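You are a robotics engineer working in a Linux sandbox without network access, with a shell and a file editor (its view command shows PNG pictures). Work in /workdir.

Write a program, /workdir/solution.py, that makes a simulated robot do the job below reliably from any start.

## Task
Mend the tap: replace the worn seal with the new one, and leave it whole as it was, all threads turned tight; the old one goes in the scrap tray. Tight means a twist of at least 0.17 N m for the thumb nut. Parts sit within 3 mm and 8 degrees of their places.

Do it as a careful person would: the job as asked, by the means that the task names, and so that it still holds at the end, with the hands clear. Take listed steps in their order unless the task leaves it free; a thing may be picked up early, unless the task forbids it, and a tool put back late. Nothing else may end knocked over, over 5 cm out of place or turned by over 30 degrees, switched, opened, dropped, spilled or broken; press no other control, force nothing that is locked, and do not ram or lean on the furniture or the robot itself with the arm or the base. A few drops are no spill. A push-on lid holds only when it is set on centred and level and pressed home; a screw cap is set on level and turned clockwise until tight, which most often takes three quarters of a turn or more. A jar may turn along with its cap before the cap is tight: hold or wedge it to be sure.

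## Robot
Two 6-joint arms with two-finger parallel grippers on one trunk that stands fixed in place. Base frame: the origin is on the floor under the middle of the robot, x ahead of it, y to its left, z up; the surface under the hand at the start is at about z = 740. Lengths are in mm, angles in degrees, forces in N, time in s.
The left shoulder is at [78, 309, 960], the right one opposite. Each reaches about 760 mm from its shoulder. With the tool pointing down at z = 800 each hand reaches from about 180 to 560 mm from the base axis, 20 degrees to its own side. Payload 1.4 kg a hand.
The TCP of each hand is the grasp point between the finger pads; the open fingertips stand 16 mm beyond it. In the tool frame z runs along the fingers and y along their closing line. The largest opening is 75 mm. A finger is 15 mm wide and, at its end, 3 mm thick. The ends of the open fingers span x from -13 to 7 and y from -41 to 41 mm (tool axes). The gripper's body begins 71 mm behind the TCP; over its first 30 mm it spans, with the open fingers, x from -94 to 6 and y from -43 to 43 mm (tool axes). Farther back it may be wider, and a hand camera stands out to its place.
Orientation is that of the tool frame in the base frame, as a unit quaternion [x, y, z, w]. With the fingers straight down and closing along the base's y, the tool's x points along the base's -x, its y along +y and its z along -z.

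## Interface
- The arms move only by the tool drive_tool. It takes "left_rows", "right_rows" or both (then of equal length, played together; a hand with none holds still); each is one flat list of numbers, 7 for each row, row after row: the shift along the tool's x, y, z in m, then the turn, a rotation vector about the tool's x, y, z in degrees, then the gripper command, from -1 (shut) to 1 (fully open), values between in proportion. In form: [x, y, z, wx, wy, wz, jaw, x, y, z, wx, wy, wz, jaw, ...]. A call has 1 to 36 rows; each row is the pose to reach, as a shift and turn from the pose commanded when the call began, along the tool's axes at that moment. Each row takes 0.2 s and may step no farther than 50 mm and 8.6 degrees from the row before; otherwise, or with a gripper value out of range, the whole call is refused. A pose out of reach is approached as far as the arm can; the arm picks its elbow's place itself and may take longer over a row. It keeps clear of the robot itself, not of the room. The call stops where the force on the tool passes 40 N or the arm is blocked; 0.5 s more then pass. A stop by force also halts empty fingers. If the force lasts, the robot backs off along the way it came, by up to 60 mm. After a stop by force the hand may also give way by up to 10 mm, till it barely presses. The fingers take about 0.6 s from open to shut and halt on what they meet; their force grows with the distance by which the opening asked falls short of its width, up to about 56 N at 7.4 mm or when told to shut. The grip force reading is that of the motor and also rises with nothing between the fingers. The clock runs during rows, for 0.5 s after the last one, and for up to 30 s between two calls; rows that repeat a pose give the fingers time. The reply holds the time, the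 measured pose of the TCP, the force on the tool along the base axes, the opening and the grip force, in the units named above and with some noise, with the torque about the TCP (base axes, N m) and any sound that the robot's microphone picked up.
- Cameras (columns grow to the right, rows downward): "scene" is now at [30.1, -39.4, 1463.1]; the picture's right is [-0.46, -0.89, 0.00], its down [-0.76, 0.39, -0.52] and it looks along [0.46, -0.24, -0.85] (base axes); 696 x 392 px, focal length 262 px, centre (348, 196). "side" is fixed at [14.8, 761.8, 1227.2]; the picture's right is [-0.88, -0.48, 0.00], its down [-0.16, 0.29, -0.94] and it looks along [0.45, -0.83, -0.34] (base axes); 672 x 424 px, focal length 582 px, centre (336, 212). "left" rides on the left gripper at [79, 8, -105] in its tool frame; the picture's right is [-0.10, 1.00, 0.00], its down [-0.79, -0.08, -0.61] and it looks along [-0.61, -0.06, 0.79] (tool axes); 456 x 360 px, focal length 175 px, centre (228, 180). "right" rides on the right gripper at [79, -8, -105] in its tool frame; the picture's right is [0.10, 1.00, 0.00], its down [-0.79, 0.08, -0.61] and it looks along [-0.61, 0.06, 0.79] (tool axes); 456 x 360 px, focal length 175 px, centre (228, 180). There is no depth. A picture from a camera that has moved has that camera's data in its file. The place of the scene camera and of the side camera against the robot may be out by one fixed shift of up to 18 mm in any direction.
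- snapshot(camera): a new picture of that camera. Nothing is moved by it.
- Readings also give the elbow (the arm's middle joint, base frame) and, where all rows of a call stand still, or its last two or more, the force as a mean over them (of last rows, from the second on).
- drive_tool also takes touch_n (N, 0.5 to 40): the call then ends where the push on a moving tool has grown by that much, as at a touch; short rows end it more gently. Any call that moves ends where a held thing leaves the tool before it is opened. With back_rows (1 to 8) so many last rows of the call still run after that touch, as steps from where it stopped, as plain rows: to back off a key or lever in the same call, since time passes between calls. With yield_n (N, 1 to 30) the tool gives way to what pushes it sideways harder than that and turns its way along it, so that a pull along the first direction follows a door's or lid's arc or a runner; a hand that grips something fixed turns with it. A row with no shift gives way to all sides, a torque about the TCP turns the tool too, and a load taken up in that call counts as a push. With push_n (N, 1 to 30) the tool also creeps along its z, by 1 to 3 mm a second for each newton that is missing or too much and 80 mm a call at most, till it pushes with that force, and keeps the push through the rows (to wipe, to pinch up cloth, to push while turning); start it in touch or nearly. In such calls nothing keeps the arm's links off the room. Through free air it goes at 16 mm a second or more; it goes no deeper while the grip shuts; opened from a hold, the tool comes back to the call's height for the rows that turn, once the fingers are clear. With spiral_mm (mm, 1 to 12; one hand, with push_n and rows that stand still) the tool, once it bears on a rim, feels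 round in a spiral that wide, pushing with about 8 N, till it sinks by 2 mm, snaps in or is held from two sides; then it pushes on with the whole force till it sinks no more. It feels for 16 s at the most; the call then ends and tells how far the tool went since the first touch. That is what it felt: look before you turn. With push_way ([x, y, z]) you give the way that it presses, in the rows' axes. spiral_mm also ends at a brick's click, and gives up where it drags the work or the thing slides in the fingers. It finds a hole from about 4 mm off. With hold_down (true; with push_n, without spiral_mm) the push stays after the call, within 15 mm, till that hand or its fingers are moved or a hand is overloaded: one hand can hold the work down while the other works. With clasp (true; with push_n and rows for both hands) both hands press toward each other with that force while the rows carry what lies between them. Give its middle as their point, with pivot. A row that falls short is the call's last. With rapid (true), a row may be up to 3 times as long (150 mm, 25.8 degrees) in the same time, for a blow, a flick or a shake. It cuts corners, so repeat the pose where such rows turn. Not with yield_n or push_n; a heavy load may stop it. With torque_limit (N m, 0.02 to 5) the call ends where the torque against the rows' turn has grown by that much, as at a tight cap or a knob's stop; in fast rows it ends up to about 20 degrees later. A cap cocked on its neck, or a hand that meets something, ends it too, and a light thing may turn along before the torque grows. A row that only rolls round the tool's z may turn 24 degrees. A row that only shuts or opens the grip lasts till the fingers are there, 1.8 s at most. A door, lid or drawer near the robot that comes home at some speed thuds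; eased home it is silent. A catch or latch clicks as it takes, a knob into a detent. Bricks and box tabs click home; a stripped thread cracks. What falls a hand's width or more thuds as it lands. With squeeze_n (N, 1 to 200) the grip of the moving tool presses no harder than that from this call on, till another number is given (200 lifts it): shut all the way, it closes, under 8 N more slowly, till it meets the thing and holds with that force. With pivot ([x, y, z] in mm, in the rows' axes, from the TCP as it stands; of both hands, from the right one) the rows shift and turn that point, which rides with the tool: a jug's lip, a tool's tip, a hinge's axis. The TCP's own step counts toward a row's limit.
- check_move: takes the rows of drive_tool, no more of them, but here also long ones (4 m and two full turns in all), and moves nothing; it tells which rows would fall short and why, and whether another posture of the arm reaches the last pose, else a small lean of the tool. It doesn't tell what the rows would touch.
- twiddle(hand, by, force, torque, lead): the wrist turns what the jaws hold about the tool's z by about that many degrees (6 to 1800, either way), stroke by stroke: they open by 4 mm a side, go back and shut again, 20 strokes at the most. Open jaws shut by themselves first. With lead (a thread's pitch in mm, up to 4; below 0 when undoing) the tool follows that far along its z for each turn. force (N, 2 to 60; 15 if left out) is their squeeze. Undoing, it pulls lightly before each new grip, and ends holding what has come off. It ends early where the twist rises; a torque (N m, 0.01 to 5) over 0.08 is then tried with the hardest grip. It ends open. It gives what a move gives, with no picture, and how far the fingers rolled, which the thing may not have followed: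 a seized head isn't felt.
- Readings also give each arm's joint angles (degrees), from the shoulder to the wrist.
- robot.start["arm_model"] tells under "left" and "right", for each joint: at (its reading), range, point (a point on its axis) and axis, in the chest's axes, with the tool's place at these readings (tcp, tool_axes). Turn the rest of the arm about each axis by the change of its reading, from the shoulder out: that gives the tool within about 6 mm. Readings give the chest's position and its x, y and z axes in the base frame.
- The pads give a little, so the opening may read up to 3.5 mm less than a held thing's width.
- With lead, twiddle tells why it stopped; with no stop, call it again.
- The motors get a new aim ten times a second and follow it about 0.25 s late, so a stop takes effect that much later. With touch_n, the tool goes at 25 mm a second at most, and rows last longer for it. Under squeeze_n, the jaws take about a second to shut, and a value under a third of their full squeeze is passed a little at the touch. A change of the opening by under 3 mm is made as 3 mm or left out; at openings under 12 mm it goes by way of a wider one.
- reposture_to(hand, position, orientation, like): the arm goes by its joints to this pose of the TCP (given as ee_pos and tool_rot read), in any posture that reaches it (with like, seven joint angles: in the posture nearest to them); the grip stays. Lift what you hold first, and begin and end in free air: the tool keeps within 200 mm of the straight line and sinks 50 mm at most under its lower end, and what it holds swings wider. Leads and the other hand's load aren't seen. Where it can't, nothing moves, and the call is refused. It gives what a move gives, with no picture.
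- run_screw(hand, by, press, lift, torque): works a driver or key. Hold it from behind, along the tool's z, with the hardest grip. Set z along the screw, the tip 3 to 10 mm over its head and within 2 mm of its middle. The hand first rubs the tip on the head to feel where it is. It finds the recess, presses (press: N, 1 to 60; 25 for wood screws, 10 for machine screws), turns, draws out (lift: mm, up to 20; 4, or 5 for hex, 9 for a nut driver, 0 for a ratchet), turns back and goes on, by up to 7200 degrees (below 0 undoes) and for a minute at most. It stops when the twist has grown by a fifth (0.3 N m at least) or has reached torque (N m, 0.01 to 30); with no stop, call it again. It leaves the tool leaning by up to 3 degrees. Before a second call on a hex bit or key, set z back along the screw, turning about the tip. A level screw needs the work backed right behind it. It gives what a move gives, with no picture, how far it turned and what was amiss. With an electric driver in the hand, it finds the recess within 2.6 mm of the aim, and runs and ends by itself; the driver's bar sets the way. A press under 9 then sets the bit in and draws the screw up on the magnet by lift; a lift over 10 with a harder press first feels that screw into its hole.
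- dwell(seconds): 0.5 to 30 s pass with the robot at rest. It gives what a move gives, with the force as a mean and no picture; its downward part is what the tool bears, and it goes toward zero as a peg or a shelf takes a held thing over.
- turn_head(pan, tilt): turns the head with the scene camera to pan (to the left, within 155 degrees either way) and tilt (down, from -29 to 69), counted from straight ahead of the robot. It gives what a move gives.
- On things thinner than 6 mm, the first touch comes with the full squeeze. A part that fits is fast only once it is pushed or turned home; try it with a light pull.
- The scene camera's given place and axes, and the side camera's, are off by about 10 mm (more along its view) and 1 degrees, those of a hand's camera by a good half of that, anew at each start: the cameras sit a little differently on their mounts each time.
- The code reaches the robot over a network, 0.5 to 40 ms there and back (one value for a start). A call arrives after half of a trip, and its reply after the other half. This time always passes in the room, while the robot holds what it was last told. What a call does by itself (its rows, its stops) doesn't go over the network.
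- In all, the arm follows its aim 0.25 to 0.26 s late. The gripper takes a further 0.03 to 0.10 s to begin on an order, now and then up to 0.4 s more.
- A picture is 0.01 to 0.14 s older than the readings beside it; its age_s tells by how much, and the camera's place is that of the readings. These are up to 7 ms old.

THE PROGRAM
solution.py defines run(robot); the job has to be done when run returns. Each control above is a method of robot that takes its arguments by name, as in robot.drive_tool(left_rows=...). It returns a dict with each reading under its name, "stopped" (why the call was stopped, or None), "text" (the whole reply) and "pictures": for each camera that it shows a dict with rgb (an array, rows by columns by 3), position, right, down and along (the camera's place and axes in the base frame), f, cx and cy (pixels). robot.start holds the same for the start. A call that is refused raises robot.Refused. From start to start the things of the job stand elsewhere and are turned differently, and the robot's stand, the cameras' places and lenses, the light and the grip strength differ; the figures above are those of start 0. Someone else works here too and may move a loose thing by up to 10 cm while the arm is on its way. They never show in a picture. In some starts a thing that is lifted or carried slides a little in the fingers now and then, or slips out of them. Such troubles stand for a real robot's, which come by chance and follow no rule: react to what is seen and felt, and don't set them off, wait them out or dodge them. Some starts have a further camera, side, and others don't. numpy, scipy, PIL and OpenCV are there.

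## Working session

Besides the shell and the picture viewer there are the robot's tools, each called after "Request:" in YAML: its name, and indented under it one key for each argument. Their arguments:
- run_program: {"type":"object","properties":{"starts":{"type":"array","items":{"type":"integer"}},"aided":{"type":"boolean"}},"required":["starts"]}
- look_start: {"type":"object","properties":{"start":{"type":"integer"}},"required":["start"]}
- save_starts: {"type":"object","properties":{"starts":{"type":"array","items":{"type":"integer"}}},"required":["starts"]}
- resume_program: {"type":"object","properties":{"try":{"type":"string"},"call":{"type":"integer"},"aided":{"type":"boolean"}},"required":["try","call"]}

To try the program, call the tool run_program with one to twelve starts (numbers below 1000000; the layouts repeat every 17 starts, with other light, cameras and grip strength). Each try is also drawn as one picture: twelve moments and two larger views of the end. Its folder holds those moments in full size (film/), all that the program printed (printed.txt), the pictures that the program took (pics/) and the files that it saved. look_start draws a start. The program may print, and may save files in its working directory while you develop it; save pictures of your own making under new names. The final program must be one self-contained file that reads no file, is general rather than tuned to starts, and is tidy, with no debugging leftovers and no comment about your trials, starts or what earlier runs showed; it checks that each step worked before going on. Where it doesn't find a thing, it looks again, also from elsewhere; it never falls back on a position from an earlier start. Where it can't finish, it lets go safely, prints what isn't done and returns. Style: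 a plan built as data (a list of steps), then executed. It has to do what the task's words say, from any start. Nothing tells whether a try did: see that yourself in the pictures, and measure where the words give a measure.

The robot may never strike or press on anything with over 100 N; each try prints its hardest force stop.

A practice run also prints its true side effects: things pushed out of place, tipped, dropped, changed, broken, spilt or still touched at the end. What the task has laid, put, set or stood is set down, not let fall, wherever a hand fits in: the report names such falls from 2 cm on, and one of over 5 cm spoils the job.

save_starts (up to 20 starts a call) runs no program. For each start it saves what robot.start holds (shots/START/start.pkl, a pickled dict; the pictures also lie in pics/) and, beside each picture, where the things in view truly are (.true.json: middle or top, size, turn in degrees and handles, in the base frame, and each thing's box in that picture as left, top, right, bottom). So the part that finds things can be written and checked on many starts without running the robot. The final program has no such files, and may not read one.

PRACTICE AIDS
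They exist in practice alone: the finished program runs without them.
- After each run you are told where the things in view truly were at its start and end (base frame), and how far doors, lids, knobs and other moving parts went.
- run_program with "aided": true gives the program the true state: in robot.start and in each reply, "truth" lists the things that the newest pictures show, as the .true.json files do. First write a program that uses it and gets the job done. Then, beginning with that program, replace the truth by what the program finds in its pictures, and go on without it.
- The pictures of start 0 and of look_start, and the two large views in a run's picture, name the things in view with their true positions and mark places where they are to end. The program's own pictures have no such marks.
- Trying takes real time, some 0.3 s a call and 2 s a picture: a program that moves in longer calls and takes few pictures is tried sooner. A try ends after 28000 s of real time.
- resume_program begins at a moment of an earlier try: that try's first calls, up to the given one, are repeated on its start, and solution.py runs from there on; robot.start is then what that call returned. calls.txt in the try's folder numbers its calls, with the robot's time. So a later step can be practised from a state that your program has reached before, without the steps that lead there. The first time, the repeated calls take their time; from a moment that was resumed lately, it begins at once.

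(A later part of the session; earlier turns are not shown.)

```bash
cd /workdir; cat src/e_rig.py
```

```text
# ---------------------------------------------------------------- what is known

UPRIGHT = (0, 0, 0)


@dataclass
class Kind:
    """How a sort of thing looks and how it is taken."""
    solids: list
    size: float  # its footprint in square mm
    turns: int  # after how many degrees it looks the same again; 0 if it is round
    tint: str = None  # the colour by which a small thing is picked out
    rests: tuple = (UPRIGHT,)  # the turns after which it can come to lie
    topple: float = 40  # from how far off such a rest it falls into it
    point: tuple = (0, 0, 0)  # the point of it that comes between the pads
    pad: tuple = (0, 0, 0)  # the point of the hand that comes there
    floor: float = 2  # how far the fingertips stay above its underside
    sides: tuple = None  # the only headings from which it can be taken
    width: float = 0
    gape: float = 0
    squeeze: float = 200
    weight: float = 0
    play: float = 0.6  # how far off its middle it may sit in the tap
    sink: float = 2.5  # how far past its entry it goes without a push
    push: tuple = (3, 9)  # the least and the greatest force with which it is pressed home
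    pull: float = 10  # the greatest force with which it is drawn out
    loose: tuple = None  # how well its pose in the tap is known, if that helps to tell where a hand is
    parking: tuple = (-80, 130)  # where it is best put aside, on the left half of the board

    def __post_init__(self):
        self.points = np.vstack([solid.points for solid in self.solids])
        self.height = self.points[:, 2].max()

    def span(self, T):
        """How low and how high it reaches at a pose."""
        heights = apply(T, self.points)[:, 2]
        return heights.min(), heights.max()

    def lying(self, site, R):
        """Its pose when it lies over a point of its support, turned by R."""
        x, y, _ = R @ self.points.mean(0)
        return pose(site - np.array([x, y, self.span(pose(R=R))[0] - self.span(np.eye(4))[0]]), R)

    def hold(self, yaw, tilt, T=np.eye(4)):
        """The hand's pose in the thing's frame, when it takes the thing at T with its fingers closing level."""
        hand = hand_pose(apply(T, self.point), yaw, tilt) @ inv(pose(self.pad))
        lowest = apply(hand @ inv(PADS), [(x, 0, FINGERTIP) for x in FINGER[0][1:3]])[:, 2].min()
        return inv(T) @ raised(hand, max(0, self.span(T)[0] + self.floor - lowest))

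    def girth(self, hold):
        """How wide it is between the fingers in a hold, and the point of it that is midway between them."""
        return (self.height, self.height / 2 * UP) if abs(hold[2, 1]) > 0.9 else (self.width, self.point)


SEAL_KIND = dict(rests=(UPRIGHT, (0, 90, 0)), point=(0, 0, 5), pad=(1.7, 0, 7), floor=5.2, width=36, gape=52,
                 squeeze=45, play=0, sink=-1, push=(18, 24), pull=22)
KINDS = {
    'stand': Kind(STAND, 16500, 180),
    'tray': Kind(TRAY, 9000, 180),
    'nut': Kind(NUT, 450, 0, 'brass', rests=(UPRIGHT, (0, 39, 0), (0, 90, 0), (0, 180, 0)), topple=19,
                point=(0, 0, 11), floor=2.5, width=24, gape=42, squeeze=45, weight=0.4,
                loose=(0.15, 0.15, 0.8, 0.3, 0.3, 0.01), parking=(-90, 175)),
    'flange': Kind(FLANGE, 5000, 180, rests=(UPRIGHT, (0, 106, 0)), point=(0, 0, 38), width=18, gape=42,
                   weight=3.0, loose=(0.5, 0.5, 0.15, 0.1, 0.1, 0.6), parking=(75, 140)),
    'body': Kind(BODY, 3200, 360, point=(-5.5, 0, 18), sides=(90, -90), width=58, gape=WIDEST, weight=3.6,
                 parking=(0, 145)),
    'new seal': Kind(SEAL, 750, 0, 'white', **SEAL_KIND),
    'worn seal': Kind(SEAL, 750, 0, 'brass', **SEAL_KIND),
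}
LOOSE_BOARD = (1.5, 1.5, 0.3, 0.05, 0.05, 0.05)
LOOSE_STAND = (0.1, 0.1, 0.1, 0.03, 0.03, 0.03)
FIRST_DOUBTS = np.r_[np.tile([1.0, 2, 3, 3, 2, 2], 2), 12, 12, 10, 2, 2, 1.5, 1]


class Part:
    """A loose thing. Its place is its pose in the frame of its holder: a hand, a part or (None) the board.

    home is its pose in the whole tap, entry the height at which it meets the studs or its seat.
    """

    def __init__(self, name, kind, place, holder=None, home=None, entry=None):
        self.name, self.kind, self.solids = name, KINDS[kind], KINDS[kind].solids
        self.place, self.holder, self.home, self.entry = place, holder, home, entry

    @property
    def pose(self):
        return self.place if self.holder is None else self.holder.pose @ self.place

    @property
    def tipped(self):
        return lean_of(self.pose) > 25

    @property
    def top(self):
        return self.kind.span(self.pose)[1]

    @property
    def gripped(self):
        return isinstance(self.holder, Arm) and self.holder.opening > 6

    def put(self, T, holder):
        self.place, self.holder = T if holder is None else inv(holder.pose) @ T, holder


class Rig:
    """The arms, the parts, and a Kalman filter over the joints' reading errors, the board and the stand."""

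    BOARD_AT, STAND_AT = slice(12, 16), slice(16, 19)

    def __init__(self, robot):
        self.robot = robot
        self.state = np.zeros(19)
        self.spread = np.diag(np.square(FIRST_DOUBTS))
        self.arms = self.left, self.right = Arm(self, 'left', 0), Arm(self, 'right', 1)
        self.stand = Part('stand', 'stand', np.eye(4))
        self.tray = Part('tray', 'tray', None)
        parts = [self.stand, self.tray, Part('new seal', 'new seal', None, None, flat(0, 0, 46), 48.5)]
        parts += [Part(name, kind, home, self.stand, home, entry) for name, kind, home, entry in [
            ('worn seal', 'worn seal', flat(0, 0, 46), 48.5), ('body', 'body', flat(0, 0, 50), STUD_TOP),
            ('flange', 'flange', flat(0, 0, 84), STUD_TOP), ('left nut', 'nut', flat(*STUDS[0], 93), STUD_TOP),
            ('right nut', 'nut', flat(*STUDS[1], 93), STUD_TOP)]]
        self.parts = {part.name: part for part in parts}

    def believe(self, state):
        self.state = state
        x, y, yaw = state[self.STAND_AT]
        self.stand.place = flat(x, y, 0, yaw)

    @property
    def board(self):
        return flat(*self.state[self.BOARD_AT])

    def view(self, arm):
        """The board's pose in the frame of a hand's camera."""
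        return arm.mount @ inv(arm.pose)

    def others(self, *but):
        return [part for part in self.parts.values() if part not in but and part.place is not None]

    def mounted(self):
        return [part for part in self.others() if part.holder is self.stand]

    def things(self, view, *but):
        """What may hide something in a picture."""
        return ([(part.solids, view @ part.pose) for part in self.others(*but)]
                + [(fingers(arm.opening), view @ arm.pose) for arm in self.arms])

    def snapshot(self, camera):
        return Picture(self.robot.snapshot(camera=camera)['pictures'][camera])

    def sight(self, pic, arm, part, loose):
        """Correct the filter by the edges of a part or (None) the board, which may be off its place by loose."""
        def expected():
            return self.view(arm) if part is None else self.view(arm) @ part.pose

        guess, state, J = expected(), self.state, np.zeros((6, 19))
        for i in [*range(19)[arm.errors], *range(12, 19)]:
            self.believe(state + 0.01 * np.eye(19)[i])
            J[:, i] = gap(expected(), guess) / 0.01
        self.believe(state)
        spread = J @ self.spread @ J.T + spread_of(loose, self.view(arm))
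        fit = best_fit(pic, BOARD if part is None else part.solids, guess, spread, self.things(self.view(arm), part))
        if fit.score > (0.5 if part in (None, self.stand) else 0.65):
            kalman = self.spread @ J.T @ np.linalg.inv(spread)
            for _ in range(3):
                self.believe(state + kalman @ (gap(fit.T, expected()) + J @ (self.state - state)))
            after = np.linalg.inv(np.linalg.inv(spread) + 0.3 * fit.gain)
            self.spread = self.spread - kalman @ (spread - after) @ kalman.T
        return fit

    def look(self, arm):
        """Take a picture with a hand's camera and learn from it where the hand truly is."""
        pic = self.snapshot(arm.side)
        arm.read(arm.inverse(pic.read @ arm.mount_read, arm.q)[0])
        drift = np.minimum(0.03 * arm.travel, 0.8) + 0.1 * np.minimum(arm.travel + 0.5, 1.2)
        arm.travel = np.zeros(6)
        state, spread, trials = self.state, self.spread, []
        for doubt, shove, cost in (0, 0.1, 0), (0.7, 0.1, 0.02), (0.7, 5, 0.06):
            self.believe(state)
            self.spread = spread.copy()
            self.spread[arm.errors, arm.errors] += np.diag((doubt + drift) ** 2)
            self.spread[self.STAND_AT, self.STAND_AT] += np.diag([1, 1, 0.25]) * shove ** 2
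            fits = [self.sight(pic, arm, None, LOOSE_BOARD), self.sight(pic, arm, self.stand, LOOSE_STAND)]
            score = sum(fit.score * fit.count for fit in fits) / max(sum(fit.count for fit in fits), 1)
            trials.append((score - cost, self.state, self.spread))
            if score > 0.82:
                break
        pic.score, state, self.spread = max(trials, key=lambda trial: trial[0])
        self.believe(state)
        for part in self.mounted():
            if part.kind.loose:
                self.sight(pic, arm, part, part.kind.loose)
        return pic

    def calibrate(self, arm, pic):
        """Find where the wide open fingers are in the camera's frame; gives the score."""
        spread = spread_of([3, 3, 3, 0.4, 0.4, 0.4], np.eye(3))
        shifts = itertools.product((0, -8, 8), (0, -6, 6), (0, -10, 10))
        fits = [Fit(pic, fingers(WIDEST), pose(shift) @ arm.mount_read, spread) for shift in shifts]
        best = max(fits, key=lambda fit: fit.score)
        best = Fit(pic, fingers(WIDEST), pose(best.T[:3, 3], arm.mount_read[:3, :3]), spread)
        if best.score > arm.mount_score - 0.05:
            arm.mount, arm.mount_score = best.T, best.score
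            arm.travel += 10
        return best.score

    def locate(self, part, pic, view, guess, spread):
        """Fit a part near a guess with this covariance, both in the board's frame; gives its pose and the score."""
        fit = best_fit(pic, part.solids, view @ guess, both(view) @ spread @ both(view).T, self.things(view, part))
        return inv(view) @ fit.T, fit.score * min(fit.count / 20, 1)

    def blots(self, pic, view, part=None):
        """What a picture shows beside the known things: on the board, or anywhere near if the part sought is brass."""
        but = [other for other in self.parts.values() if part and part in (other, other.holder)]
        camera = inv(view)
        rays = pic.ray(np.moveaxis(np.indices(pic.size), 0, -1).swapaxes(0, 1)) @ camera[:3, :3].T
        P = camera[:2, 3] - rays[..., :2] * camera[2, 3] / np.minimum(rays[..., 2:], -1e-3)
        board = uncovered(pic, self.things(view, *but)) & (np.abs(P) < (127, 347)).all(-1)
        if board.sum() < 500:
            return []
        green = greenness(pic.image)
        filled = board & (green < 0.5 * np.median(green[board]))
        if part and part.kind.tint == 'brass':
            alike = [(other.solids, view @ other.pose) for other in self.others(part) if other.kind.tint == 'brass']
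            filled |= brassy(pic.image) & uncovered(pic, alike) & (np.abs(P + (50, 0)) < (210, 450)).all(-1)
        _, _, stats, middles = cv2.connectedComponentsWithStats(np.uint8(filled))
        blots = [Blot(pic, view, *blot) for blot in zip(middles[1:], stats[1:, cv2.CC_STAT_AREA]) if blot[1] > 12]
        return [blot for blot in blots if blot.area > 130]

    def search(self, part, pic, view, rests=None):
        """Look for a part that stands on the board, or lies anywhere in these ways; gives the score and its pose."""
        kind, relief, matches = part.kind, Relief(self.others(part), 0), []
        riders = [(other.solids, view @ other.pose) for other in self.others() if other.holder is part]
        for blot in self.blots(pic, view, part):
            if not (0.45 if kind.tint else 0.2) * kind.size < blot.area < 3 * kind.size:
                continue
            levels = np.unique(relief.height) if rests and kind.tint else []
            levels = {0, *(z for z in levels if z < STUD_TOP and relief.under(blot.point(z + 10)[None]) == z)}
            for z, rest in itertools.product(levels, rests or [UPRIGHT]):
                turns = 360 if norm(rest) % 180 else kind.turns
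                site = blot.point(z + 10) - 10 * UP
                poses = [kind.lying(site, rot(yaw * UP) @ rot(rest)) for yaw in range(0, turns or 1, 10)]
                turned = [sweep(pic, part.solids, view, T, 5 if kind.tint else 36, riders) for T in poses]
                matches += [(*match, turns) for match in sorted(turned, key=lambda match: -match[0])[:4]]
        best = 0.0, None
        for _, guess, turns in sorted(matches, key=lambda match: -match[0])[:12]:
            spread = np.diag(np.square([2.5, 2.5, 0.5, 0.2, 0.2, 5 if turns else 0.01]))
            T, score = self.locate(part, pic, view, guess, spread)
            if score > best[0] and tinted(pic, kind, view @ T):
                best = score, nudge(guess, gap(T, guess) * (1, 1, 0, 0, 0, 1))
        return best


def tinted(pic, kind, T):
    """Whether a small thing at T in the camera's frame has its colour."""
    inside = apply(T, 0.75 * kind.points + 0.25 * kind.points.mean(0))
    red, green, blue = np.median(pic.sample(pic.project(inside)[None])[0], 0)
    if kind.tint == 'brass':
        return red > 1.6 * blue and 0.55 * red < green < 1.5 * red
    return kind.tint is None or (red < 1.6 * blue and green < 1.3 * red and red > 35)
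```

```bash
cd /workdir; cat src/f_hands.py
```

```text
# ---------------------------------------------------------------- finding, taking and putting

BENCH = 752.0  # about the height of the board's top, which is then measured
TALLEST = 58.0  # no loose part is taller; a hand stays above this till it has seen what lies below
HEADROOM = 16.0  # how far above everything a hand travels
CARRY = 118.0  # the height at which a part clears the studs
EASE = [(65, BENT), (100, 50), (100, STRAIGHT)]  # how far a hand may be turned aside, and the least bend of its elbow
SWINGS = np.array([0, 15, -15, 30, -30, 45, -45, 60, -60, 75, -75])


class Hands(Rig):
    """Finding, taking, carrying and setting down."""

    def __init__(self, robot):
        super().__init__(robot)
        self.lost = {}  # the parts that are missing, and where they last were

    # ---- finding

    def overview(self):
        """A picture of the head camera past the resting hands, and the board's pose in that camera's frame."""
        for arm in self.arms:
            self.rest(arm)
        for pan, tilt in (0, 50), (15, 42), (-15, 58):
            self.robot.turn_head(pan=pan, tilt=tilt)
            pic = self.snapshot('scene')
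            rows, columns = np.nonzero((greenness(pic.image) > 0.25) & (pic.image[..., 1] > 1.1 * pic.image[..., 2]))
            rays = pic.ray(np.c_[columns, rows]) @ pic.read[:3, :3].T
            P = pic.read[:2, 3] + rays[:, :2] * (BENCH - pic.read[2, 3]) / np.minimum(rays[:, 2:], -0.01)
            P = P[(P[:, 0] > 100) & (norm(P) < 1000)]
            if len(P) > 3000:
                P = P[(np.abs(P - np.median(P, 0)) < (220, 520)).all(1)]
                view = inv(pic.read) @ flat(*np.percentile(P, (1, 99), 0).mean(0), BENCH)
                fit = Fit(pic, BOARD, view, spread_of([20, 30, 12, 1, 1, 3], view))
                if fit.score > 0.5:
                    return pic, fit.T
        raise Trouble('the board is not in sight')

    def find(self, part, pic, view, rests=None):
        """Look in a picture for a part; gives whether it is there."""
        score, T = self.search(part, pic, view, rests)
        if score < 0.52:
            return False
        part.put(T @ flat(0, 0, 0, 180 * (part.kind.turns == 180 and abs(yaw_of(T)) > 90)), None)
        return True

    def find_tap(self):
        """Find the board and the stand with the head camera; gives its picture and the board's pose in it."""
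        pic, view = self.overview()
        if not self.find(self.stand, pic, view):
            raise Trouble('the tap is not in sight')
        board, stand = pic.read @ view, self.stand.pose
        self.believe(np.r_[self.state[:12], board[:3, 3], yaw_of(board), stand[:2, 3], yaw_of(stand)])
        self.spread = np.diag(np.square(FIRST_DOUBTS))
        return pic, view

    def find_fallen(self, part, pic, view):
        """Look whether a part has fallen into the tap or into the tray."""
        places = [] if part.home is None else [(self.stand, part.home, (0.5, 0.5, 3)),
                                               (self.stand, raised(part.home, 7), (0.5, 0.5, 3)),
                                               (self.tray, flat(0, 0, TRAY_FLOOR), (12, 15, 1))]
        before = part.holder, part.place
        for holder, place, doubt in (place for place in places if place[0].place is not None):
            part.holder, part.place = holder, place
            T, score = self.locate(part, pic, view, part.pose, np.diag(np.square([*doubt, 0.2, 0.2, 0.2])))
            if score > 0.72 and tinted(pic, part.kind, view @ T):
                part.put(flat(*T[:3, 3], yaw_of(T)), holder)
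                return True
        part.holder, part.place = before
        return False

    def lose(self, part):
        """Note that a part is missing; till it is found, the hands keep clear of its place in the tap."""
        self.lost.setdefault(part, None if part.place is None else part.pose[:3, 3])
        part.holder, part.place = None, None
        if part.home is not None:
            part.holder, part.place = self.stand, flat(*part.home[:2, 3], part.entry)

    def sites(self, part):
        """Where to look for a missing part: where it last was, where the head sees it, then all over the board."""
        if self.lost[part] is not None:
            yield self.lost[part]
        score, T = self.search(part, *self.overview(), part.kind.rests)
        if score > 0.5:
            yield T[:3, 3]
        yield from np.array([(x, y, 0) for x in (-80, 70) for y in (270, 130, 0, -130, -270)], float)

    def peer(self, site, swing=0):
        """Hold a hand over a site; gives its picture and the board's pose in it, or None if no hand gets there."""
        T, relief = pose(site), Relief(self.others(), 12, TALLEST)
        for arm in sorted(self.arms, key=lambda arm: norm(arm.offset(T))):
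            jaw = None if self.load_of(arm) else WIDEST
            for tilt in (5, 20, 35):
                hand = hand_pose(site, arm.heading(T) + swing, tilt)
                hand = raised(hand, HEADROOM - relief.room(apply(hand, self.cloud(arm, jaw))))
                if arm.bend(hand) > STRAIGHT:
                    self.travel(arm, hand, jaw)
                    pic = self.look(arm)
                    self.scan(pic, self.view(arm))
                    return pic, self.view(arm)
        return None

    def identify(self, part):
        """Tell how a part lies by looking at it from three sides; gives whether it is there."""
        sights = list(filter(None, (self.peer(part.pose[:3, 3], swing) for swing in (40, -40, 0))))
        finds = [self.search(part, *sight, [rest]) for sight in sights for rest in part.kind.rests]
        spread, best = np.diag(np.square([1.5, 1.5, 0.5, 0.2, 0.2, 2])), (0.5, None)
        for guess in (T for score, T in finds if score > 0.5):
            fits = [self.locate(part, *sight, guess, spread) for sight in sights]
            merit = np.mean([score - norm(gap(T, guess)[:3]) / 50 for T, score in fits])
            if merit > best[0]:
                best = merit, nudge(guess, np.median([gap(T, guess) for T, _ in fits], 0) * (1, 1, 0, 0, 0, 1))
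        if best[1] is not None:
            part.put(best[1], None)
        return best[1] is not None

    def seek(self, part):
        """Look for a missing part till a hand has seen it from near."""
        for sight in filter(None, map(self.peer, self.sites(part))):
            if self.find_fallen(part, *sight) or self.find(part, *sight, part.kind.rests) and self.identify(part):
                del self.lost[part]
                return
            self.lose(part)
        raise Trouble(f'the {part.name} is nowhere to be seen')

    def scan(self, pic, view):
        """Find again what someone has moved, if a picture shows a thing where none should be."""
        blots = self.blots(pic, view)
        for part in self.others(self.stand):
            if part.holder is None and any(norm(blot.point(10) - part.pose[:3, 3]) < 150
                                           and blot.area > min(0.25 * part.kind.size + 150, 700) for blot in blots):
                score, T = self.search(part, pic, view)
                if score > 0.75 and norm(gap(T, part.pose)[:2]) > 8:
                    part.put(T, None)

    def observe(self, part, arm, doubt):
        """Look at a part that is not in the hand; gives how far it is from where it was believed to be."""
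        before, pic = part.pose, self.look(arm)
        if pic.score < 0.45:
            raise Lost(self.stand)
        self.scan(pic, self.view(arm))
        doubt, height = (0.3 + part.kind.play, 1.5) if part.holder is self.stand else (doubt, 0.5)
        turn = doubt if part.kind.turns or part.tipped else 0.01
        T, score = self.locate(part, pic, self.view(arm), part.pose,
                               np.diag(np.square([doubt, doubt, height, 0.2, 0.2, turn])))
        if score >= (0.5 if part.holder is None else 0.4):
            part.put(nudge(part.pose, gap(T, part.pose) * (1, 1, 1, 0, 0, 1)), part.holder)
        elif part.holder is not self.stand:
            raise Lost(part)
        return norm(gap(part.pose, before) * (1, 1, 0, 1, 1, bool(part.kind.turns)))

    def inspect(self, part, z=None):
        """See how a part lies in the fingers; z is its height, where it rests on something. Gives the picture."""
        arm = part.holder
        self.check_hold(part)
        pic, fits = self.look(arm), []
        for doubt, cost in (0.3 if z is None else 1.5, 0), (2.5, 0.05), (6.0, 0.1):
            spread = spread_of([doubt, 0.6, doubt, 0.6, 1.5 * doubt + 0.3, 0.6], arm.pose)
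            spread[5, 5] += doubt ** 2 if part.kind.turns else 0
            lever = np.eye(6)
            lever[:3, 3:] = np.radians(np.cross(np.eye(3), part.pose[:3, 3] - arm.pose[:3, 3])).T
            spread, guess = lever @ spread @ lever.T, part.pose
            if z is not None:
                gain = spread[2] / (spread[2, 2] + 0.1)
                guess, spread = nudge(guess, gain * (z - guess[2, 3])), spread - np.outer(gain, spread[2])
            T, score = self.locate(part, pic, self.view(arm), guess, spread)
            fits.append((score - cost, T))
            if score > 0.8:
                break
        score, T = max(fits, key=lambda fit: fit[0])
        if score > 0.55:
            part.put(T, arm)
        return pic

    def check_hold(self, part):
        if not part.gripped:
            raise Lost(part)

    # ---- planning

    def holds(self, part, goals, tilts):
        """The ways to take a part where it is, the easiest first: an arm, and its hand's pose in the part's frame."""
        T, kind, options = part.pose, part.kind, []
        for arm in filter(goals.get, goals):
            ahead, far = arm.heading(T) - yaw_of(T), max(norm(arm.offset(T)), norm(arm.offset(goals[arm][0])))
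            for yaw, tilt in itertools.product(kind.sides or ahead + SWINGS, tilts):
                effort = abs(tilt - 20) / 10 + abs(wrapped(yaw - ahead)) / 40 + far / 40
                options.append((effort, arm, kind.hold(yaw, tilt)))
        options.sort(key=lambda option: option[0])
        for margin in (6, 2):
            relief, cloud = Relief(self.others(part), margin), hand_cloud(kind.gape)
            yield from ((arm, hold) for _, arm, hold in options if self.workable(arm, T, hold, relief, cloud))

    def workable(self, arm, T, hold, relief, cloud, ease=EASE[-1]):
        """Whether the open hand has room round a part at T, and reaches it there and well above it."""
        hand, rise = T @ hold, min(CARRY + 14 - T[2, 3], TALLEST + HEADROOM)
        return (abs(wrapped(yaw_of(hand) - arm.heading(hand))) < ease[0] and relief.room(apply(hand, cloud)) > 0.5
                and arm.bend(hand) > ease[1] and arm.bend(raised(hand, rise)) > STRAIGHT)

    def spots(self, part, near):
        """Free places on the board for a part, the best first."""
        tight, wide = (Relief(self.others(part), margin) for margin in (18, 40))
        options = []
        for x, y in itertools.product(range(-90, 91, 15), range(-315, 316, 15)):
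            for yaw in (0, 90, -90) if part.kind.turns else (0,):
                P = apply(flat(x, y, 0, yaw), part.kind.points[::4])
                if (np.abs(P[:, :2]) < (112, 332)).all() and tight.under(P).max() <= 0:
                    crowding = 120 * np.mean(wide.under(P) > 0)
                    options.append((norm(np.subtract((x, y), near)) + crowding + abs(yaw) / 3, (x, y, 0, yaw)))
        return [flat(*spot) for _, spot in sorted(options)]

    def fitting(self, part, arm, hold, goals, relief, ease=EASE[-1], yaws=None):
        """The first of the goals at which a part in this hold can be put; a round part is turned to suit the hand."""
        cloud = hand_cloud(part.kind.gape)
        for goal in goals:
            turns = np.array(yaws or arm.heading(goal) + SWINGS) - yaw_of(goal @ hold)
            for turn in [0] if part.kind.turns else turns:
                turned = nudge(goal, np.r_[0, 0, 0, turn * UP])
                if self.workable(arm, turned, hold, relief, cloud, ease):
                    return turned
        return None

    def plan(self, part, goals, tilts=range(10, 41, 5), yaws=None, ignore=None):
        """An arm, a hold and a goal for moving a part, or None; goals holds the poses to choose from for each arm."""
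        relief = Relief(self.others(part, ignore), 6)
        holds = list(itertools.islice(self.holds(part, goals, tilts), 40))
        for ease, (arm, hold) in itertools.product(EASE, holds):
            if arm.bend(part.pose @ hold) > ease[1]:
                goal = self.fitting(part, arm, hold, goals[arm], relief, ease, yaws)
                if goal is not None:
                    return arm, hold, goal
        return None

    def plan_righting(self, part):
        """An arm, a hold and a goal that turn a fallen part toward its feet as far as a hand can, or None.

        If the fingers have no room for that, the part is taken by its faces and laid in the open.
        """
        T, kind, options, tilts = part.pose, part.kind, [], np.linspace(-38, 38, 7)
        relief, tight, cloud = Relief(self.others(part), 6), Relief(self.others(part), 2), hand_cloud(kind.gape)
        rests, yaws = norm(np.array(kind.rests)), np.degrees(np.arctan2(T[1, 2], T[0, 2])) + np.arange(0, 360, 22.5)
        for arm in self.arms:
            places = self.turning_places(part, arm, relief, cloud)
            for yaw, first, back in itertools.product(yaws, tilts, (0, 2.5)):
                hold = kind.hold(yaw, first, T) @ pose((0, 0, -back))
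                skew, near = abs(hold[2, 1]), min(solid.distance(apply(hold, cloud)).min() for solid in part.solids)
                if not 0.46 < skew < 0.98 and near > 1 and self.workable(arm, T, hold, tight, cloud):
                    cramped = relief.room(apply(T @ hold, cloud)) < 0.5
                    for last in tilts:
                        turned = hand_pose(UPRIGHT, 0, last) @ inv(hold)
                        off = np.abs(rests - lean_of(turned))
                        strain = back + (abs(first - 15) + abs(last - 15)) / 8 + 60 * cramped
                        effort = rests[off.argmin()] + off.min() / 3 + 250 * skew + strain
                        options += [(effort, arm, hold, turned, places)] * int(off.min() < kind.topple)
        for _, arm, hold, turned, places in sorted(options, key=lambda option: option[0]):
            for place in places:
                goal = kind.lying(place[:3, 3], (place @ turned)[:3, :3])
                if self.workable(arm, goal, hold, relief, cloud):
                    return arm, hold, goal
        return None

    def turning_places(self, part, arm, relief, cloud):
        """Free places with a heading for the hand, first those at which it can tilt farthest for another turn."""
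        places = [flat(*spot[:3, 3], arm.heading(spot) + swing)
                  for spot in self.spots(part, (-80, arm.sign * 200))[:60:5] for swing in (0, 45, -45, 88, -88)]
        holds = [hand_pose((0, 0, 14), 0, tilt) for tilt in (-38, -25, 25, 38)]
        return sorted(places, key=lambda place: -sum(self.workable(arm, place, hold, relief, cloud) for hold in holds))

    # ---- moving

    def load_of(self, arm):
        return next((part for part in self.parts.values() if part.holder is arm), None)

    def cloud(self, arm, jaw=None):
        """Points all over a hand and what it holds, in the hand's frame."""
        load = self.load_of(arm)
        hand = hand_cloud(max(arm.opening, jaw or 0))
        return hand if load is None else np.vstack([hand, apply(load.place, load.kind.points)])

    def resting(self, arm):
        """Where a hand waits, in the base frame."""
        return hand_pose((290, arm.sign * 380, 970), 0, 10)

    def rest(self, arm):
        if norm(gap(self.board @ arm.pose, self.resting(arm))[:3]) > 50:
            self.cross(arm, inv(self.board) @ self.resting(arm))

    def travel(self, arm, goal, jaw=None):
        """Send the other hand out of the way, and go to a pose."""
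        self.rest(self.right if arm is self.left else self.left)
        self.cross(arm, goal, jaw)

    def hover(self, arm, goal, jaw=None):
        """Travel to a pose, or to so far above it that no loose part can be in the way."""
        lowest = apply(goal, self.cloud(arm, jaw))[:, 2].min()
        self.travel(arm, raised(goal, max(0, TALLEST + HEADROOM - lowest)), jaw)

    def cross(self, arm, goal, jaw=None):
        """Go up, across and down to a pose, high enough to clear all that stands on the board."""
        if arm.stale:
            self.withdraw(arm)
        if norm(gap(goal, arm.pose)) < 15:
            return arm.move(goal, step=8, jaw=jaw)
        relief, cloud = Relief(self.others(self.load_of(arm)), 12, TALLEST), self.cloud(arm, jaw)
        up, down = [arm.q], [arm.must_reach(goal)]
        for z in np.arange(min(arm.pose[2, 3], goal[2, 3]), 280, 10):
            up, down = up + arm.climb(up[-1], z)[1:], down + arm.climb(down[-1], z)[1:]
            across = glide(up[-1], down[-1])
            if all(relief.room(apply(arm.pose_at(q), cloud)) > HEADROOM - 1 for q in across):
                arm.follow(up[1:])
                arm.follow(across, down[-2::-1], jaw=jaw)
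                if norm(gap(arm.pose, goal)[:3]) > 20:
                    raise Trouble(f'the {arm.side} hand is held up')
                arm.trusted = arm.trail.copy()
                return
        raise Trouble(f'the {arm.side} hand finds no free way')

    def crowded(self, part, points):
        """Whether something loose, other than the part, stands where these points are."""
        return Relief(self.others(part, self.stand, *self.mounted()), 0).room(points) < -4

    def take(self, part, arm, hold):
        """Take hold of a part and lift it free; gives False, with nothing touched, if things are found moved."""
        def over(clear):
            return raised(part.pose @ hold, part.top + clear - (part.pose @ hold)[2, 3])

        kind, (width, middle) = part.kind, part.kind.girth(hold)
        self.hover(arm, over(28), kind.gape)
        if self.observe(part, arm, 6) > 15 or self.crowded(part, apply(part.pose @ hold, hand_cloud(kind.gape))):
            return False
        arm.move(over(14), step=10)
        if self.observe(part, arm, 2) > 8:
            return False
        arm.settle(over(14), 2.5, 3)
        arm.move(raised(part.pose @ hold, 4), step=6, free=False)
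        if self.observe(part, arm, 2) > 8:
            return False
        arm.settle(arm.above(part.pose @ hold, 4), 1.0, 1.5, tries=6)
        arm.settle(part.pose @ hold, 1.5, 0.9)
        if norm(gap(arm.pose, part.pose @ hold)[:3]) > 4.5:
            raise Trouble(f'the fingers do not get round the {part.name}')
        arm.grip(0, squeeze_n=kind.squeeze)
        if abs(arm.opening - width + 2) > 5:
            raise Trouble(f'the fingers missed the {part.name}')
        mounted, z = part.holder is self.stand, part.pose[2, 3]
        part.put(part.pose, arm)
        part.place[1, 3] -= apply(part.place, middle)[1]
        self.inspect(part, z)
        self.lift(part, part.entry + 10 if mounted else z + 20)
        return True

    def lift(self, part, z):
        """Draw a held part straight up to a height, pulling harder while it stays."""
        arm = part.holder
        goal = raised(arm.pose, z - part.pose[2, 3])
        for pull in (0, 2, 4, 7, 10, 14, 18, 22):
            arm.load = part.kind.weight + pull
            arm.move(goal, step=4, free=False)
            self.check_hold(part)
            if part.pose[2, 3] > z - 7:
                arm.load = part.kind.weight
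                return arm.move(raised(goal, 4), step=4)
            if pull >= part.kind.pull:
                break
        raise Trouble(f'the {part.name} does not come free')

    def release(self, part, holder, z):
        """Let go of a part that rests at the height z, and rise off it."""
        arm, T, top = part.holder, part.pose, part.top
        arm.load = 0.0
        arm.grip(part.kind.gape)
        part.put(flat(*T[:2, 3], z, yaw_of(T)), holder)
        arm.move(raised(arm.pose, top + 18 - arm.pose[2, 3]), step=8)

    def set_down(self, part, goal, holder=None):
        """Carry a held part to a pose, lower it till it rests and let go."""
        arm = part.holder
        self.inspect(part)
        self.hover(arm, raised(goal, 20) @ inv(part.place))
        self.scan(self.inspect(part), self.view(arm))
        if self.crowded(part, apply(goal @ inv(part.place), self.cloud(arm, part.kind.gape))):
            raise Trouble(f'the place for the {part.name} is taken')
        arm.move(raised(goal, 20) @ inv(part.place), step=12)
        self.inspect(part)
        arm.move(raised(goal, 5) @ inv(part.place), step=5, free=False)
        for arm.load in (0.0, -2.0, -4.0):
            arm.move(raised(goal, -2.5) @ inv(part.place), step=2.5, free=False)
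            self.check_hold(part)
            if part.kind.span(part.pose)[0] < part.kind.span(goal)[0] + 2.5:
                break
        else:
            raise Trouble(f'the {part.name} does not come down')
        self.release(part, holder, goal[2, 3])
        if lean_of(goal) < 5:
            self.observe(part, arm, 4)
        else:
            self.lose(part)
            self.seek(part)

    def withdraw(self, arm):
        """Raise a hand clear of the work, with the part that it holds if that is free."""
        part, arm.trail = self.load_of(arm), arm.trusted.copy()
        if part is not None and part.gripped and self.engaged(part):
            try:
                self.lift(part, part.entry + 10)
            except Trouble:
                if part.gripped and self.engaged(part):
                    self.release(part, self.stand, part.pose[2, 3])
        if not self.load_of(arm) and arm.jaw == 0 and arm.opening > 5:
            arm.grip(min(arm.opening + 12, WIDEST))
        arm.load = part.kind.weight if self.load_of(arm) and part.gripped else 0.0
        arm.follow(arm.climb(arm.q, 170)[1:])
        if self.load_of(arm) and not part.gripped:
            self.lose(part)
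        if arm.stale:
            arm.reset(arm.forward(arm.drive(arm.q, 0))[0])

    def engaged(self, part):
        """Whether a part is on the studs or in its seat."""
        return norm(gap(part.pose, self.stand.pose @ part.home)[:2]) < 10 and part.pose[2, 3] < part.entry + 3
```

```bash
cd /workdir; cat src/g_job.py
```

```text
# ---------------------------------------------------------------- the job

PITCH = 1.0
THREAD_START = 99.2  # the height at which a nut begins to grip its thread
NUT_GAPE = 34.0
TWIST = 0.33  # N m; the 0.17 that is asked, and room for the joints' friction in the reading
# Where a part is tried when it does not go on, along and across the hand's heading.
SHIFTS = [(0, 0), (1.2, 0), (-1.2, 0), (0, 0.9), (0, -0.9), (2.3, 0), (-2.3, 0),
          *itertools.product((1.2, -1.2, 2.3, -2.3), (0.9, -0.9))]


class Thread:
    """Turning a nut on its stud, a quarter turn at a stroke, with the hand of that side."""

    def __init__(self, rig, nut):
        self.rig, self.nut = rig, nut
        self.arm = rig.left if nut.home[1, 3] > 0 else rig.right
        self.low, self.high = (-82, 8) if self.arm is rig.left else (-8, 82)
        self.yaw = self.hold = None
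        self.bend = np.zeros(6)  # how the joints' reading errors change for each degree of a stroke
        self.idle = []  # the twist read while the nut runs freely

    @property
    def height(self):
        return self.nut.place[2, 3]

    def lean(self, least=26):
        """Lean the hand as its reach needs, and at least so far that it clears the nozzle; gives the tilt."""
        options, yaws = [], np.linspace(self.low, self.high, 3)
        for tilt in range(least, 53, 2):
            self.hold = self.nut.kind.hold(0, tilt)
            low, high = (self.arm.bend(*(self.hand(yaw, z) for yaw in yaws)) for z in (95, CARRY + 15))
            options += [(max(BENT - low, 0) + 3 * max(tilt - 42, 0), tilt)] * int(high > STRAIGHT)
        if not options:
            raise Trouble(f'the {self.nut.name} is out of reach')
        self.hold = self.nut.kind.hold(0, min(options)[1])
        return min(options)[1]

    def hand(self, yaw, z=None):
        """The hand's pose on the nut, when that is at height z."""
        return self.rig.stand.pose @ flat(*self.nut.home[:2, 3], self.height if z is None else z, yaw) @ self.hold

    def measure(self, doubt=0.7):
        """Look where the hand is, and how high the nut is on its stud; gives how well the nut is seen."""
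        rig, nut = self.rig, self.nut
        pic = rig.look(self.arm)
        if pic.score < 0.45:
            raise Lost(rig.stand)
        spread = np.diag(np.square([0.3, 0.3, doubt, 0.1, 0.1, 0.01]))
        T, score = rig.locate(nut, pic, rig.view(self.arm), nut.pose, spread)
        if score > 0.5:
            nut.place = flat(*nut.home[:2, 3], T[2, 3])
        return score

    def centre(self, yaw):
        """Turn the open fingers to a yaw and bring them evenly round the nut."""
        if yaw != self.yaw:
            self.turn(yaw, NUT_GAPE)
        self.measure()
        self.arm.settle(self.hand(yaw), 1.5, 1.5, 4)
        if norm(gap(self.arm.pose, self.hand(yaw))[:3]) > 4.5:
            raise Trouble(f'the fingers do not get round the {self.nut.name}')

    def approach(self, first, last):
        """Bring the open fingers round the nut, and learn the arm's errors along a stroke."""
        self.lean()
        self.yaw = last
        self.rig.travel(self.arm, raised(self.hand(last), 28), NUT_GAPE)
        if self.measure(2.0) < 0.4 and self.measure(4.0) < 0.4:
            raise Lost(self.nut)
        self.arm.settle(raised(self.hand(last), 22), 2.0, 4)
        self.arm.move(self.hand(last), step=6, free=False)
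        self.centre(last)
        error = self.arm.error.copy()
        self.centre(first)
        self.bend = (self.arm.error - error) / (first - last)

    def turn(self, yaw, jaw, **options):
        """Set the fingers, then turn the hand about the stud to a yaw; shut fingers aim a little low."""
        arm, path = self.arm, [self.arm.q]
        for step in np.linspace(self.yaw, yaw, int(abs(yaw - self.yaw) / 11.3) + 2)[1:]:
            q = arm.must_reach(raised(self.hand(step), -1.0 * (jaw == 0)), path[-1])
            path.append(q - self.bend * (step - self.yaw))
        arm.follow(path[1:], jaw=jaw, free=jaw > 0, rapid=True, **options)
        self.rig.state[arm.errors] += self.bend * (yaw - self.yaw)
        self.yaw = yaw

    def stroke(self, first, last, squeeze):
        """Turn the nut, taking a new grip unless the hand is at the first yaw."""
        if self.yaw != first:
            self.turn(first, NUT_GAPE)
            if not self.arm.settle(self.hand(first), 2.2, 1.8, 6, tries=4):
                self.centre(first)
        self.turn(last, 0, squeeze_n=squeeze)
        if self.arm.opening < self.nut.kind.width - 6:
            raise Trouble(f'the fingers missed the {self.nut.name}')
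        self.nut.place[2, 3] = np.clip(self.height + PITCH * (last - first) / 360, self.nut.home[2, 3], THREAD_START)

    def pull(self):
        """Pull lightly at the nut; gives whether it came off."""
        arm, before = self.arm, self.arm.pose
        for arm.load in (0.4, 2.5, 5.0):
            arm.move(raised(before, 14), step=5, free=False)
            if gap(arm.pose, before)[2] > 8:
                self.nut.put(arm.pose @ inv(before) @ self.nut.pose, arm)
                arm.load = self.nut.kind.weight
                return True
        arm.load = 0.0
        arm.move(raised(before, -1), step=5, free=False)
        return False

    def undo(self):
        """Turn the nut off; it ends in the fingers."""
        self.approach(self.low, self.high)
        for count in range(1, 45):
            self.stroke(self.low, self.high, 200)
            lifted = gap(self.arm.pose, self.hand(self.high))[2] > 3.5
            if (lifted or self.height > THREAD_START - 0.1) and self.pull():
                return
            if count % 7 == 0:
                self.centre(self.low)
        raise Trouble(f'the {self.nut.name} does not come off')

    def start(self):
        """Give a held nut, which has just been set on its stud, its first turn."""
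        nut, arm = self.nut, self.arm
        hold = inv(nut.place)
        self.hold, self.yaw = flat(0, 0, 0, -yaw_of(hold)) @ hold, self.high
        arm.load = 0.0
        nut.place, nut.holder = flat(*nut.home[:2, 3], THREAD_START), self.rig.stand
        self.stroke(self.high, self.low, nut.kind.squeeze)
        self.lean()
        self.centre(self.high)

    def run_down(self):
        """Run the nut down with a light grip, which slips once it is seated."""
        home = self.nut.home[2, 3]
        for count in range(1, 50):
            self.stroke(self.high, self.low, 25)
            self.idle.append(self.arm.torque[2])
            stiff = self.idle[-1] > np.median(self.idle) + 0.11
            if count % 7 == 0 or self.height < home + (1.6 if stiff else 0.1):
                self.centre(self.high)
                if self.height < home + (1.6 if stiff else 0.5):
                    return
        raise Trouble(f'the {self.nut.name} does not run down')

    def tighten(self):
        """Turn the nut with the hardest grip, a little at a time, till the twist is there."""
        for _ in range(10):
            for yaw in np.arange(self.high - 7.5, self.low - 1, -7.5):
                self.turn(yaw, 0, squeeze_n=200)
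                if self.arm.torque[2] > np.median(self.idle) + TWIST:
                    return
            self.centre(self.high)
        raise Trouble(f'the {self.nut.name} does not get tight')

    def leave(self):
        """Let go, check that the nut is down on the flange, and rise off it."""
        self.arm.grip(NUT_GAPE)
        self.measure()
        self.arm.move(raised(self.arm.pose, 35), step=8)
        if self.height > self.nut.home[2, 3] + 2:
            raise Trouble(f'the {self.nut.name} is not down on the flange')


class Mender(Hands):
    """The steps of the job. Each may be begun again after trouble, and goes on from what is known by then."""

    def __init__(self, robot):
        super().__init__(robot)
        self.threads = {part: Thread(self, part) for part in self.parts.values() if part.kind is KINDS['nut']}

    def parking(self, part):
        x, y = part.kind.parking
        return {arm: self.spots(part, (x, y * arm.sign))[:25] for arm in self.arms}

    def put_aside(self, part):
        """Set a held part on a free place of the board, on its feet if the hold allows it."""
        arm, spots = part.holder, self.parking(part)[part.holder]
        spots += [part.kind.lying(spot[:3, 3], part.pose[:3, :3]) for spot in spots]
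        goal = self.fitting(part, arm, inv(part.place), spots, Relief(self.others(part), 6, -6))
        if goal is None:
            raise Trouble(f'there is no room for the {part.name}')
        self.set_down(part, goal)

    def fetch(self, part, goals, **options):
        """Take a part in such a way that it can be put at one of the goals; gives that goal, or None.

        A part that has fallen over is first stood up again.
        """
        for _ in range(7):
            tipped = part.tipped
            plan = self.plan_righting(part) if tipped else self.plan(part, goals(), **options)
            if plan is None:
                return None
            if self.take(part, *plan[:2]):
                if not tipped:
                    return plan[2]
                self.set_down(part, plan[2])
        raise Lost(part)

    def bring(self, part, goals, **options):
        """Fetch a part for its goal; where no hand can do that, it is first put where one can."""
        goal = self.fetch(part, goals, **options)
        if goal is None:
            place, holder, stops = part.place, part.holder, []
            for spot in self.spots(part, (-80, -self.board[1, 3]))[:60:3]:
                part.put(spot, None)
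                stops += [spot] * (len(stops) < 5 and self.plan(part, goals(), **options) is not None)
            part.place, part.holder = place, holder
            stop = self.fetch(part, lambda: dict.fromkeys(self.arms, stops))
            if stop is not None:
                self.set_down(part, stop)
                goal = self.fetch(part, goals, **options)
        if goal is None:
            raise Trouble(f'the {part.name} is out of reach')
        return goal

    def insert(self, part, goal):
        """Set a held part on the studs or its seat, turned as at the goal; gives the hand's pose for each height."""
        arm, turns = part.holder, part.kind.turns or 1
        yaw = turns * round(yaw_of(inv(self.stand.pose) @ goal) / turns)

        def hand(z):
            return self.stand.pose @ flat(*part.home[:2, 3], z, yaw) @ inv(part.place)

        self.inspect(part)
        self.travel(arm, hand(part.entry + 14))
        tops = [part.entry + 0.5]
        for shift in SHIFTS:
            aside = pose(rot(yaw_of(arm.pose) * UP)[:, :2] @ shift)
            for _ in range(3):
                self.inspect(part)
                before = arm.pose
                aim = arm.above(aside @ hand(part.entry), 4)
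                aimed = arm.settle(aim, 0.7, 2.0, 0.6 if part.kind.turns else 4, part.place[:3, 3], 6, 0)
                if aimed and norm(gap(arm.pose, before)[:3]) < 4:
                    break
            arm.dip(part.pose[2, 3] - part.entry + part.kind.sink + 6.5)
            self.inspect(part)
            if part.pose[2, 3] < np.mean(tops) - part.kind.sink:
                return hand
            tops.append(min(part.pose[2, 3], part.entry + 3))
            arm.move(arm.above(arm.pose, 10), step=4, free=False)
        raise Trouble(f'the {part.name} does not go on')

    def press(self, part, hand):
        """Push a held part home, and harder as long as it is not seen to be there."""
        arm, home, (least, most) = part.holder, part.home[2, 3], part.kind.push
        arm.move(hand(home + 2), step=3, free=False)
        for force in range(0, most + 1, 3):
            arm.load = -force
            try:
                arm.move(hand(home - 2), step=2, free=False)
            except Stopped:
                break
            if force >= least:
                self.inspect(part)
                if part.pose[2, 3] < home + 1.2:
                    break
        self.check_hold(part)
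        if part.pose[2, 3] > home + 8:
            raise Trouble(f'the {part.name} jams')

    def seated(self, part):
        return part.holder is self.stand and part.place[2, 3] < part.home[2, 3] + 1.3 + 2.5 * part.kind.play

    # ---- the steps

    def survey(self, _):
        for arm in self.arms:
            arm.reset(self.resting(arm))
        pic, view = self.find_tap()
        unseen = [part for part in (self.tray, self.parts['new seal']) if not self.find(part, pic, view)]
        for arm in (self.right, self.left):
            self.rest(self.right)
            for place in (-100, arm.sign * 190, 100), (-75, arm.sign * 160, 70), (-60, arm.sign * 220, 70):
                arm.move(hand_pose(place, 0, 10), step=30, turn=8, jaw=WIDEST)
                self.calibrate(arm, self.snapshot(arm.side))
                self.look(arm)
                if arm.mount_score > 0.85 and place[2] < 100:
                    break
        for part in unseen:
            self.lose(part)
            self.seek(part)

    def unscrew(self, nut):
        if nut.holder is self.stand:
            self.threads[nut].undo()
            self.put_aside(nut)
        self.take_off(nut)

    def take_off(self, part):
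        if part.tipped or part.pose[2, 3] > 2.5:
            goal = self.fetch(part, lambda: self.parking(part))
            if goal is None:
                raise Trouble(f'there is no way to put the {part.name} aside')
            self.set_down(part, goal)

    def scrap(self, part):
        if part.holder is not self.tray:
            goal = self.bring(part, lambda: dict.fromkeys(self.arms, [raised(self.tray.pose, TRAY_FLOOR)]),
                              tilts=range(10, 31, 5))
            arm, goal = part.holder, inv(self.tray.pose) @ goal
            self.hover(arm, raised(self.tray.pose @ goal, 45) @ inv(part.place))
            while self.observe(self.tray, arm, 5) > 15:
                goal = self.fitting(part, arm, inv(part.place), [raised(self.tray.pose, TRAY_FLOOR)],
                                    Relief(self.others(part), 6, -6))
                if goal is None:
                    raise Trouble('the tray has been moved away')
                self.hover(arm, raised(goal, 45) @ inv(part.place))
                goal = inv(self.tray.pose) @ goal
            self.set_down(part, self.tray.pose @ goal, self.tray)

    def mount(self, part):
        if not self.seated(part):
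            homes = [part.home @ flat(0, 0, 0, yaw) for yaw in range(0, 360, part.kind.turns or 360)]
            goal = self.bring(part, lambda: dict.fromkeys(self.arms, [self.stand.pose @ home for home in homes]))
            arm, home = part.holder, part.home[2, 3]
            hand = self.insert(part, goal)
            self.press(part, hand)
            part.put(hand(home) @ part.place, arm)
            self.release(part, self.stand, home + 0.7)
            self.observe(part, arm, 1)
            if not self.seated(part):
                raise Trouble(f'the {part.name} does not go home')
        part.place[2, 3] = part.home[2, 3]

    def screw(self, nut):
        thread = self.threads[nut]
        if nut.holder is self.stand:
            thread.approach(thread.high, thread.low)
        else:
            goal = self.bring(nut, lambda: {thread.arm: [self.stand.pose @ nut.home]}, tilts=[thread.lean(18)],
                              yaws=[yaw_of(self.stand.pose) + thread.high], ignore=self.parts['flange'])
            self.insert(nut, goal)
            thread.start()
        thread.run_down()
        thread.tighten()
        thread.leave()

    def stand_clear(self, _):
        for arm in self.arms:
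            self.rest(arm)

    # ---- trouble

    def recover(self, trouble, part):
        """Get both hands clear and empty, and look anew for what is lost and for the part that gave trouble."""
        for arm in self.arms:
            self.withdraw(arm)
        if isinstance(trouble, Lost) and trouble.part is self.stand:
            self.find_tap()
        elif isinstance(trouble, Lost) and not trouble.part.gripped:
            self.lose(trouble.part)
        if part is not None and part.holder is None:
            self.lose(part)
        for lost in list(self.lost):
            self.seek(lost)
        for load in filter(None, map(self.load_of, self.arms)):
            self.put_aside(load)

    def attempt(self, action, name):
        """Do a step of the plan, beginning it again after trouble; gives whether it is done."""
        part, trouble = self.parts.get(name), None
        for _ in range(6):
            try:
                if trouble:
                    self.recover(trouble, part)
                getattr(self, action)(part)
                return True
            except (Trouble, self.robot.Refused) as caught:
                trouble = caught
                print(f'{describe(action, name)}: {trouble}')
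        return False

    def give_up(self):
        """Put down what is held and get the hands clear, as far as that can be done."""
        for arm in self.arms:
            try:
                self.withdraw(arm)
                if self.load_of(arm):
                    self.put_aside(self.load_of(arm))
                self.rest(arm)
            except (Trouble, self.robot.Refused) as trouble:
                print(f'clearing the {arm.side} hand: {trouble}')


PLAN = [
    ('survey', None),
    ('unscrew', 'left nut'),
    ('unscrew', 'right nut'),
    ('take_off', 'flange'),
    ('take_off', 'body'),
    ('scrap', 'worn seal'),
    ('mount', 'new seal'),
    ('mount', 'body'),
    ('mount', 'flange'),
    ('screw', 'left nut'),
    ('screw', 'right nut'),
    ('stand_clear', None),
]


def describe(action, name):
    return action.replace('_', ' ') + (f' the {name}' if name else '')


def run(robot):
    mender = Mender(robot)
    for done, step in enumerate(PLAN):
        if not mender.attempt(*step):
            mender.give_up()
            print('Not done: ' + ', '.join(describe(*step) for step in PLAN[done:]))
            return
    print('The tap is mended.')
```

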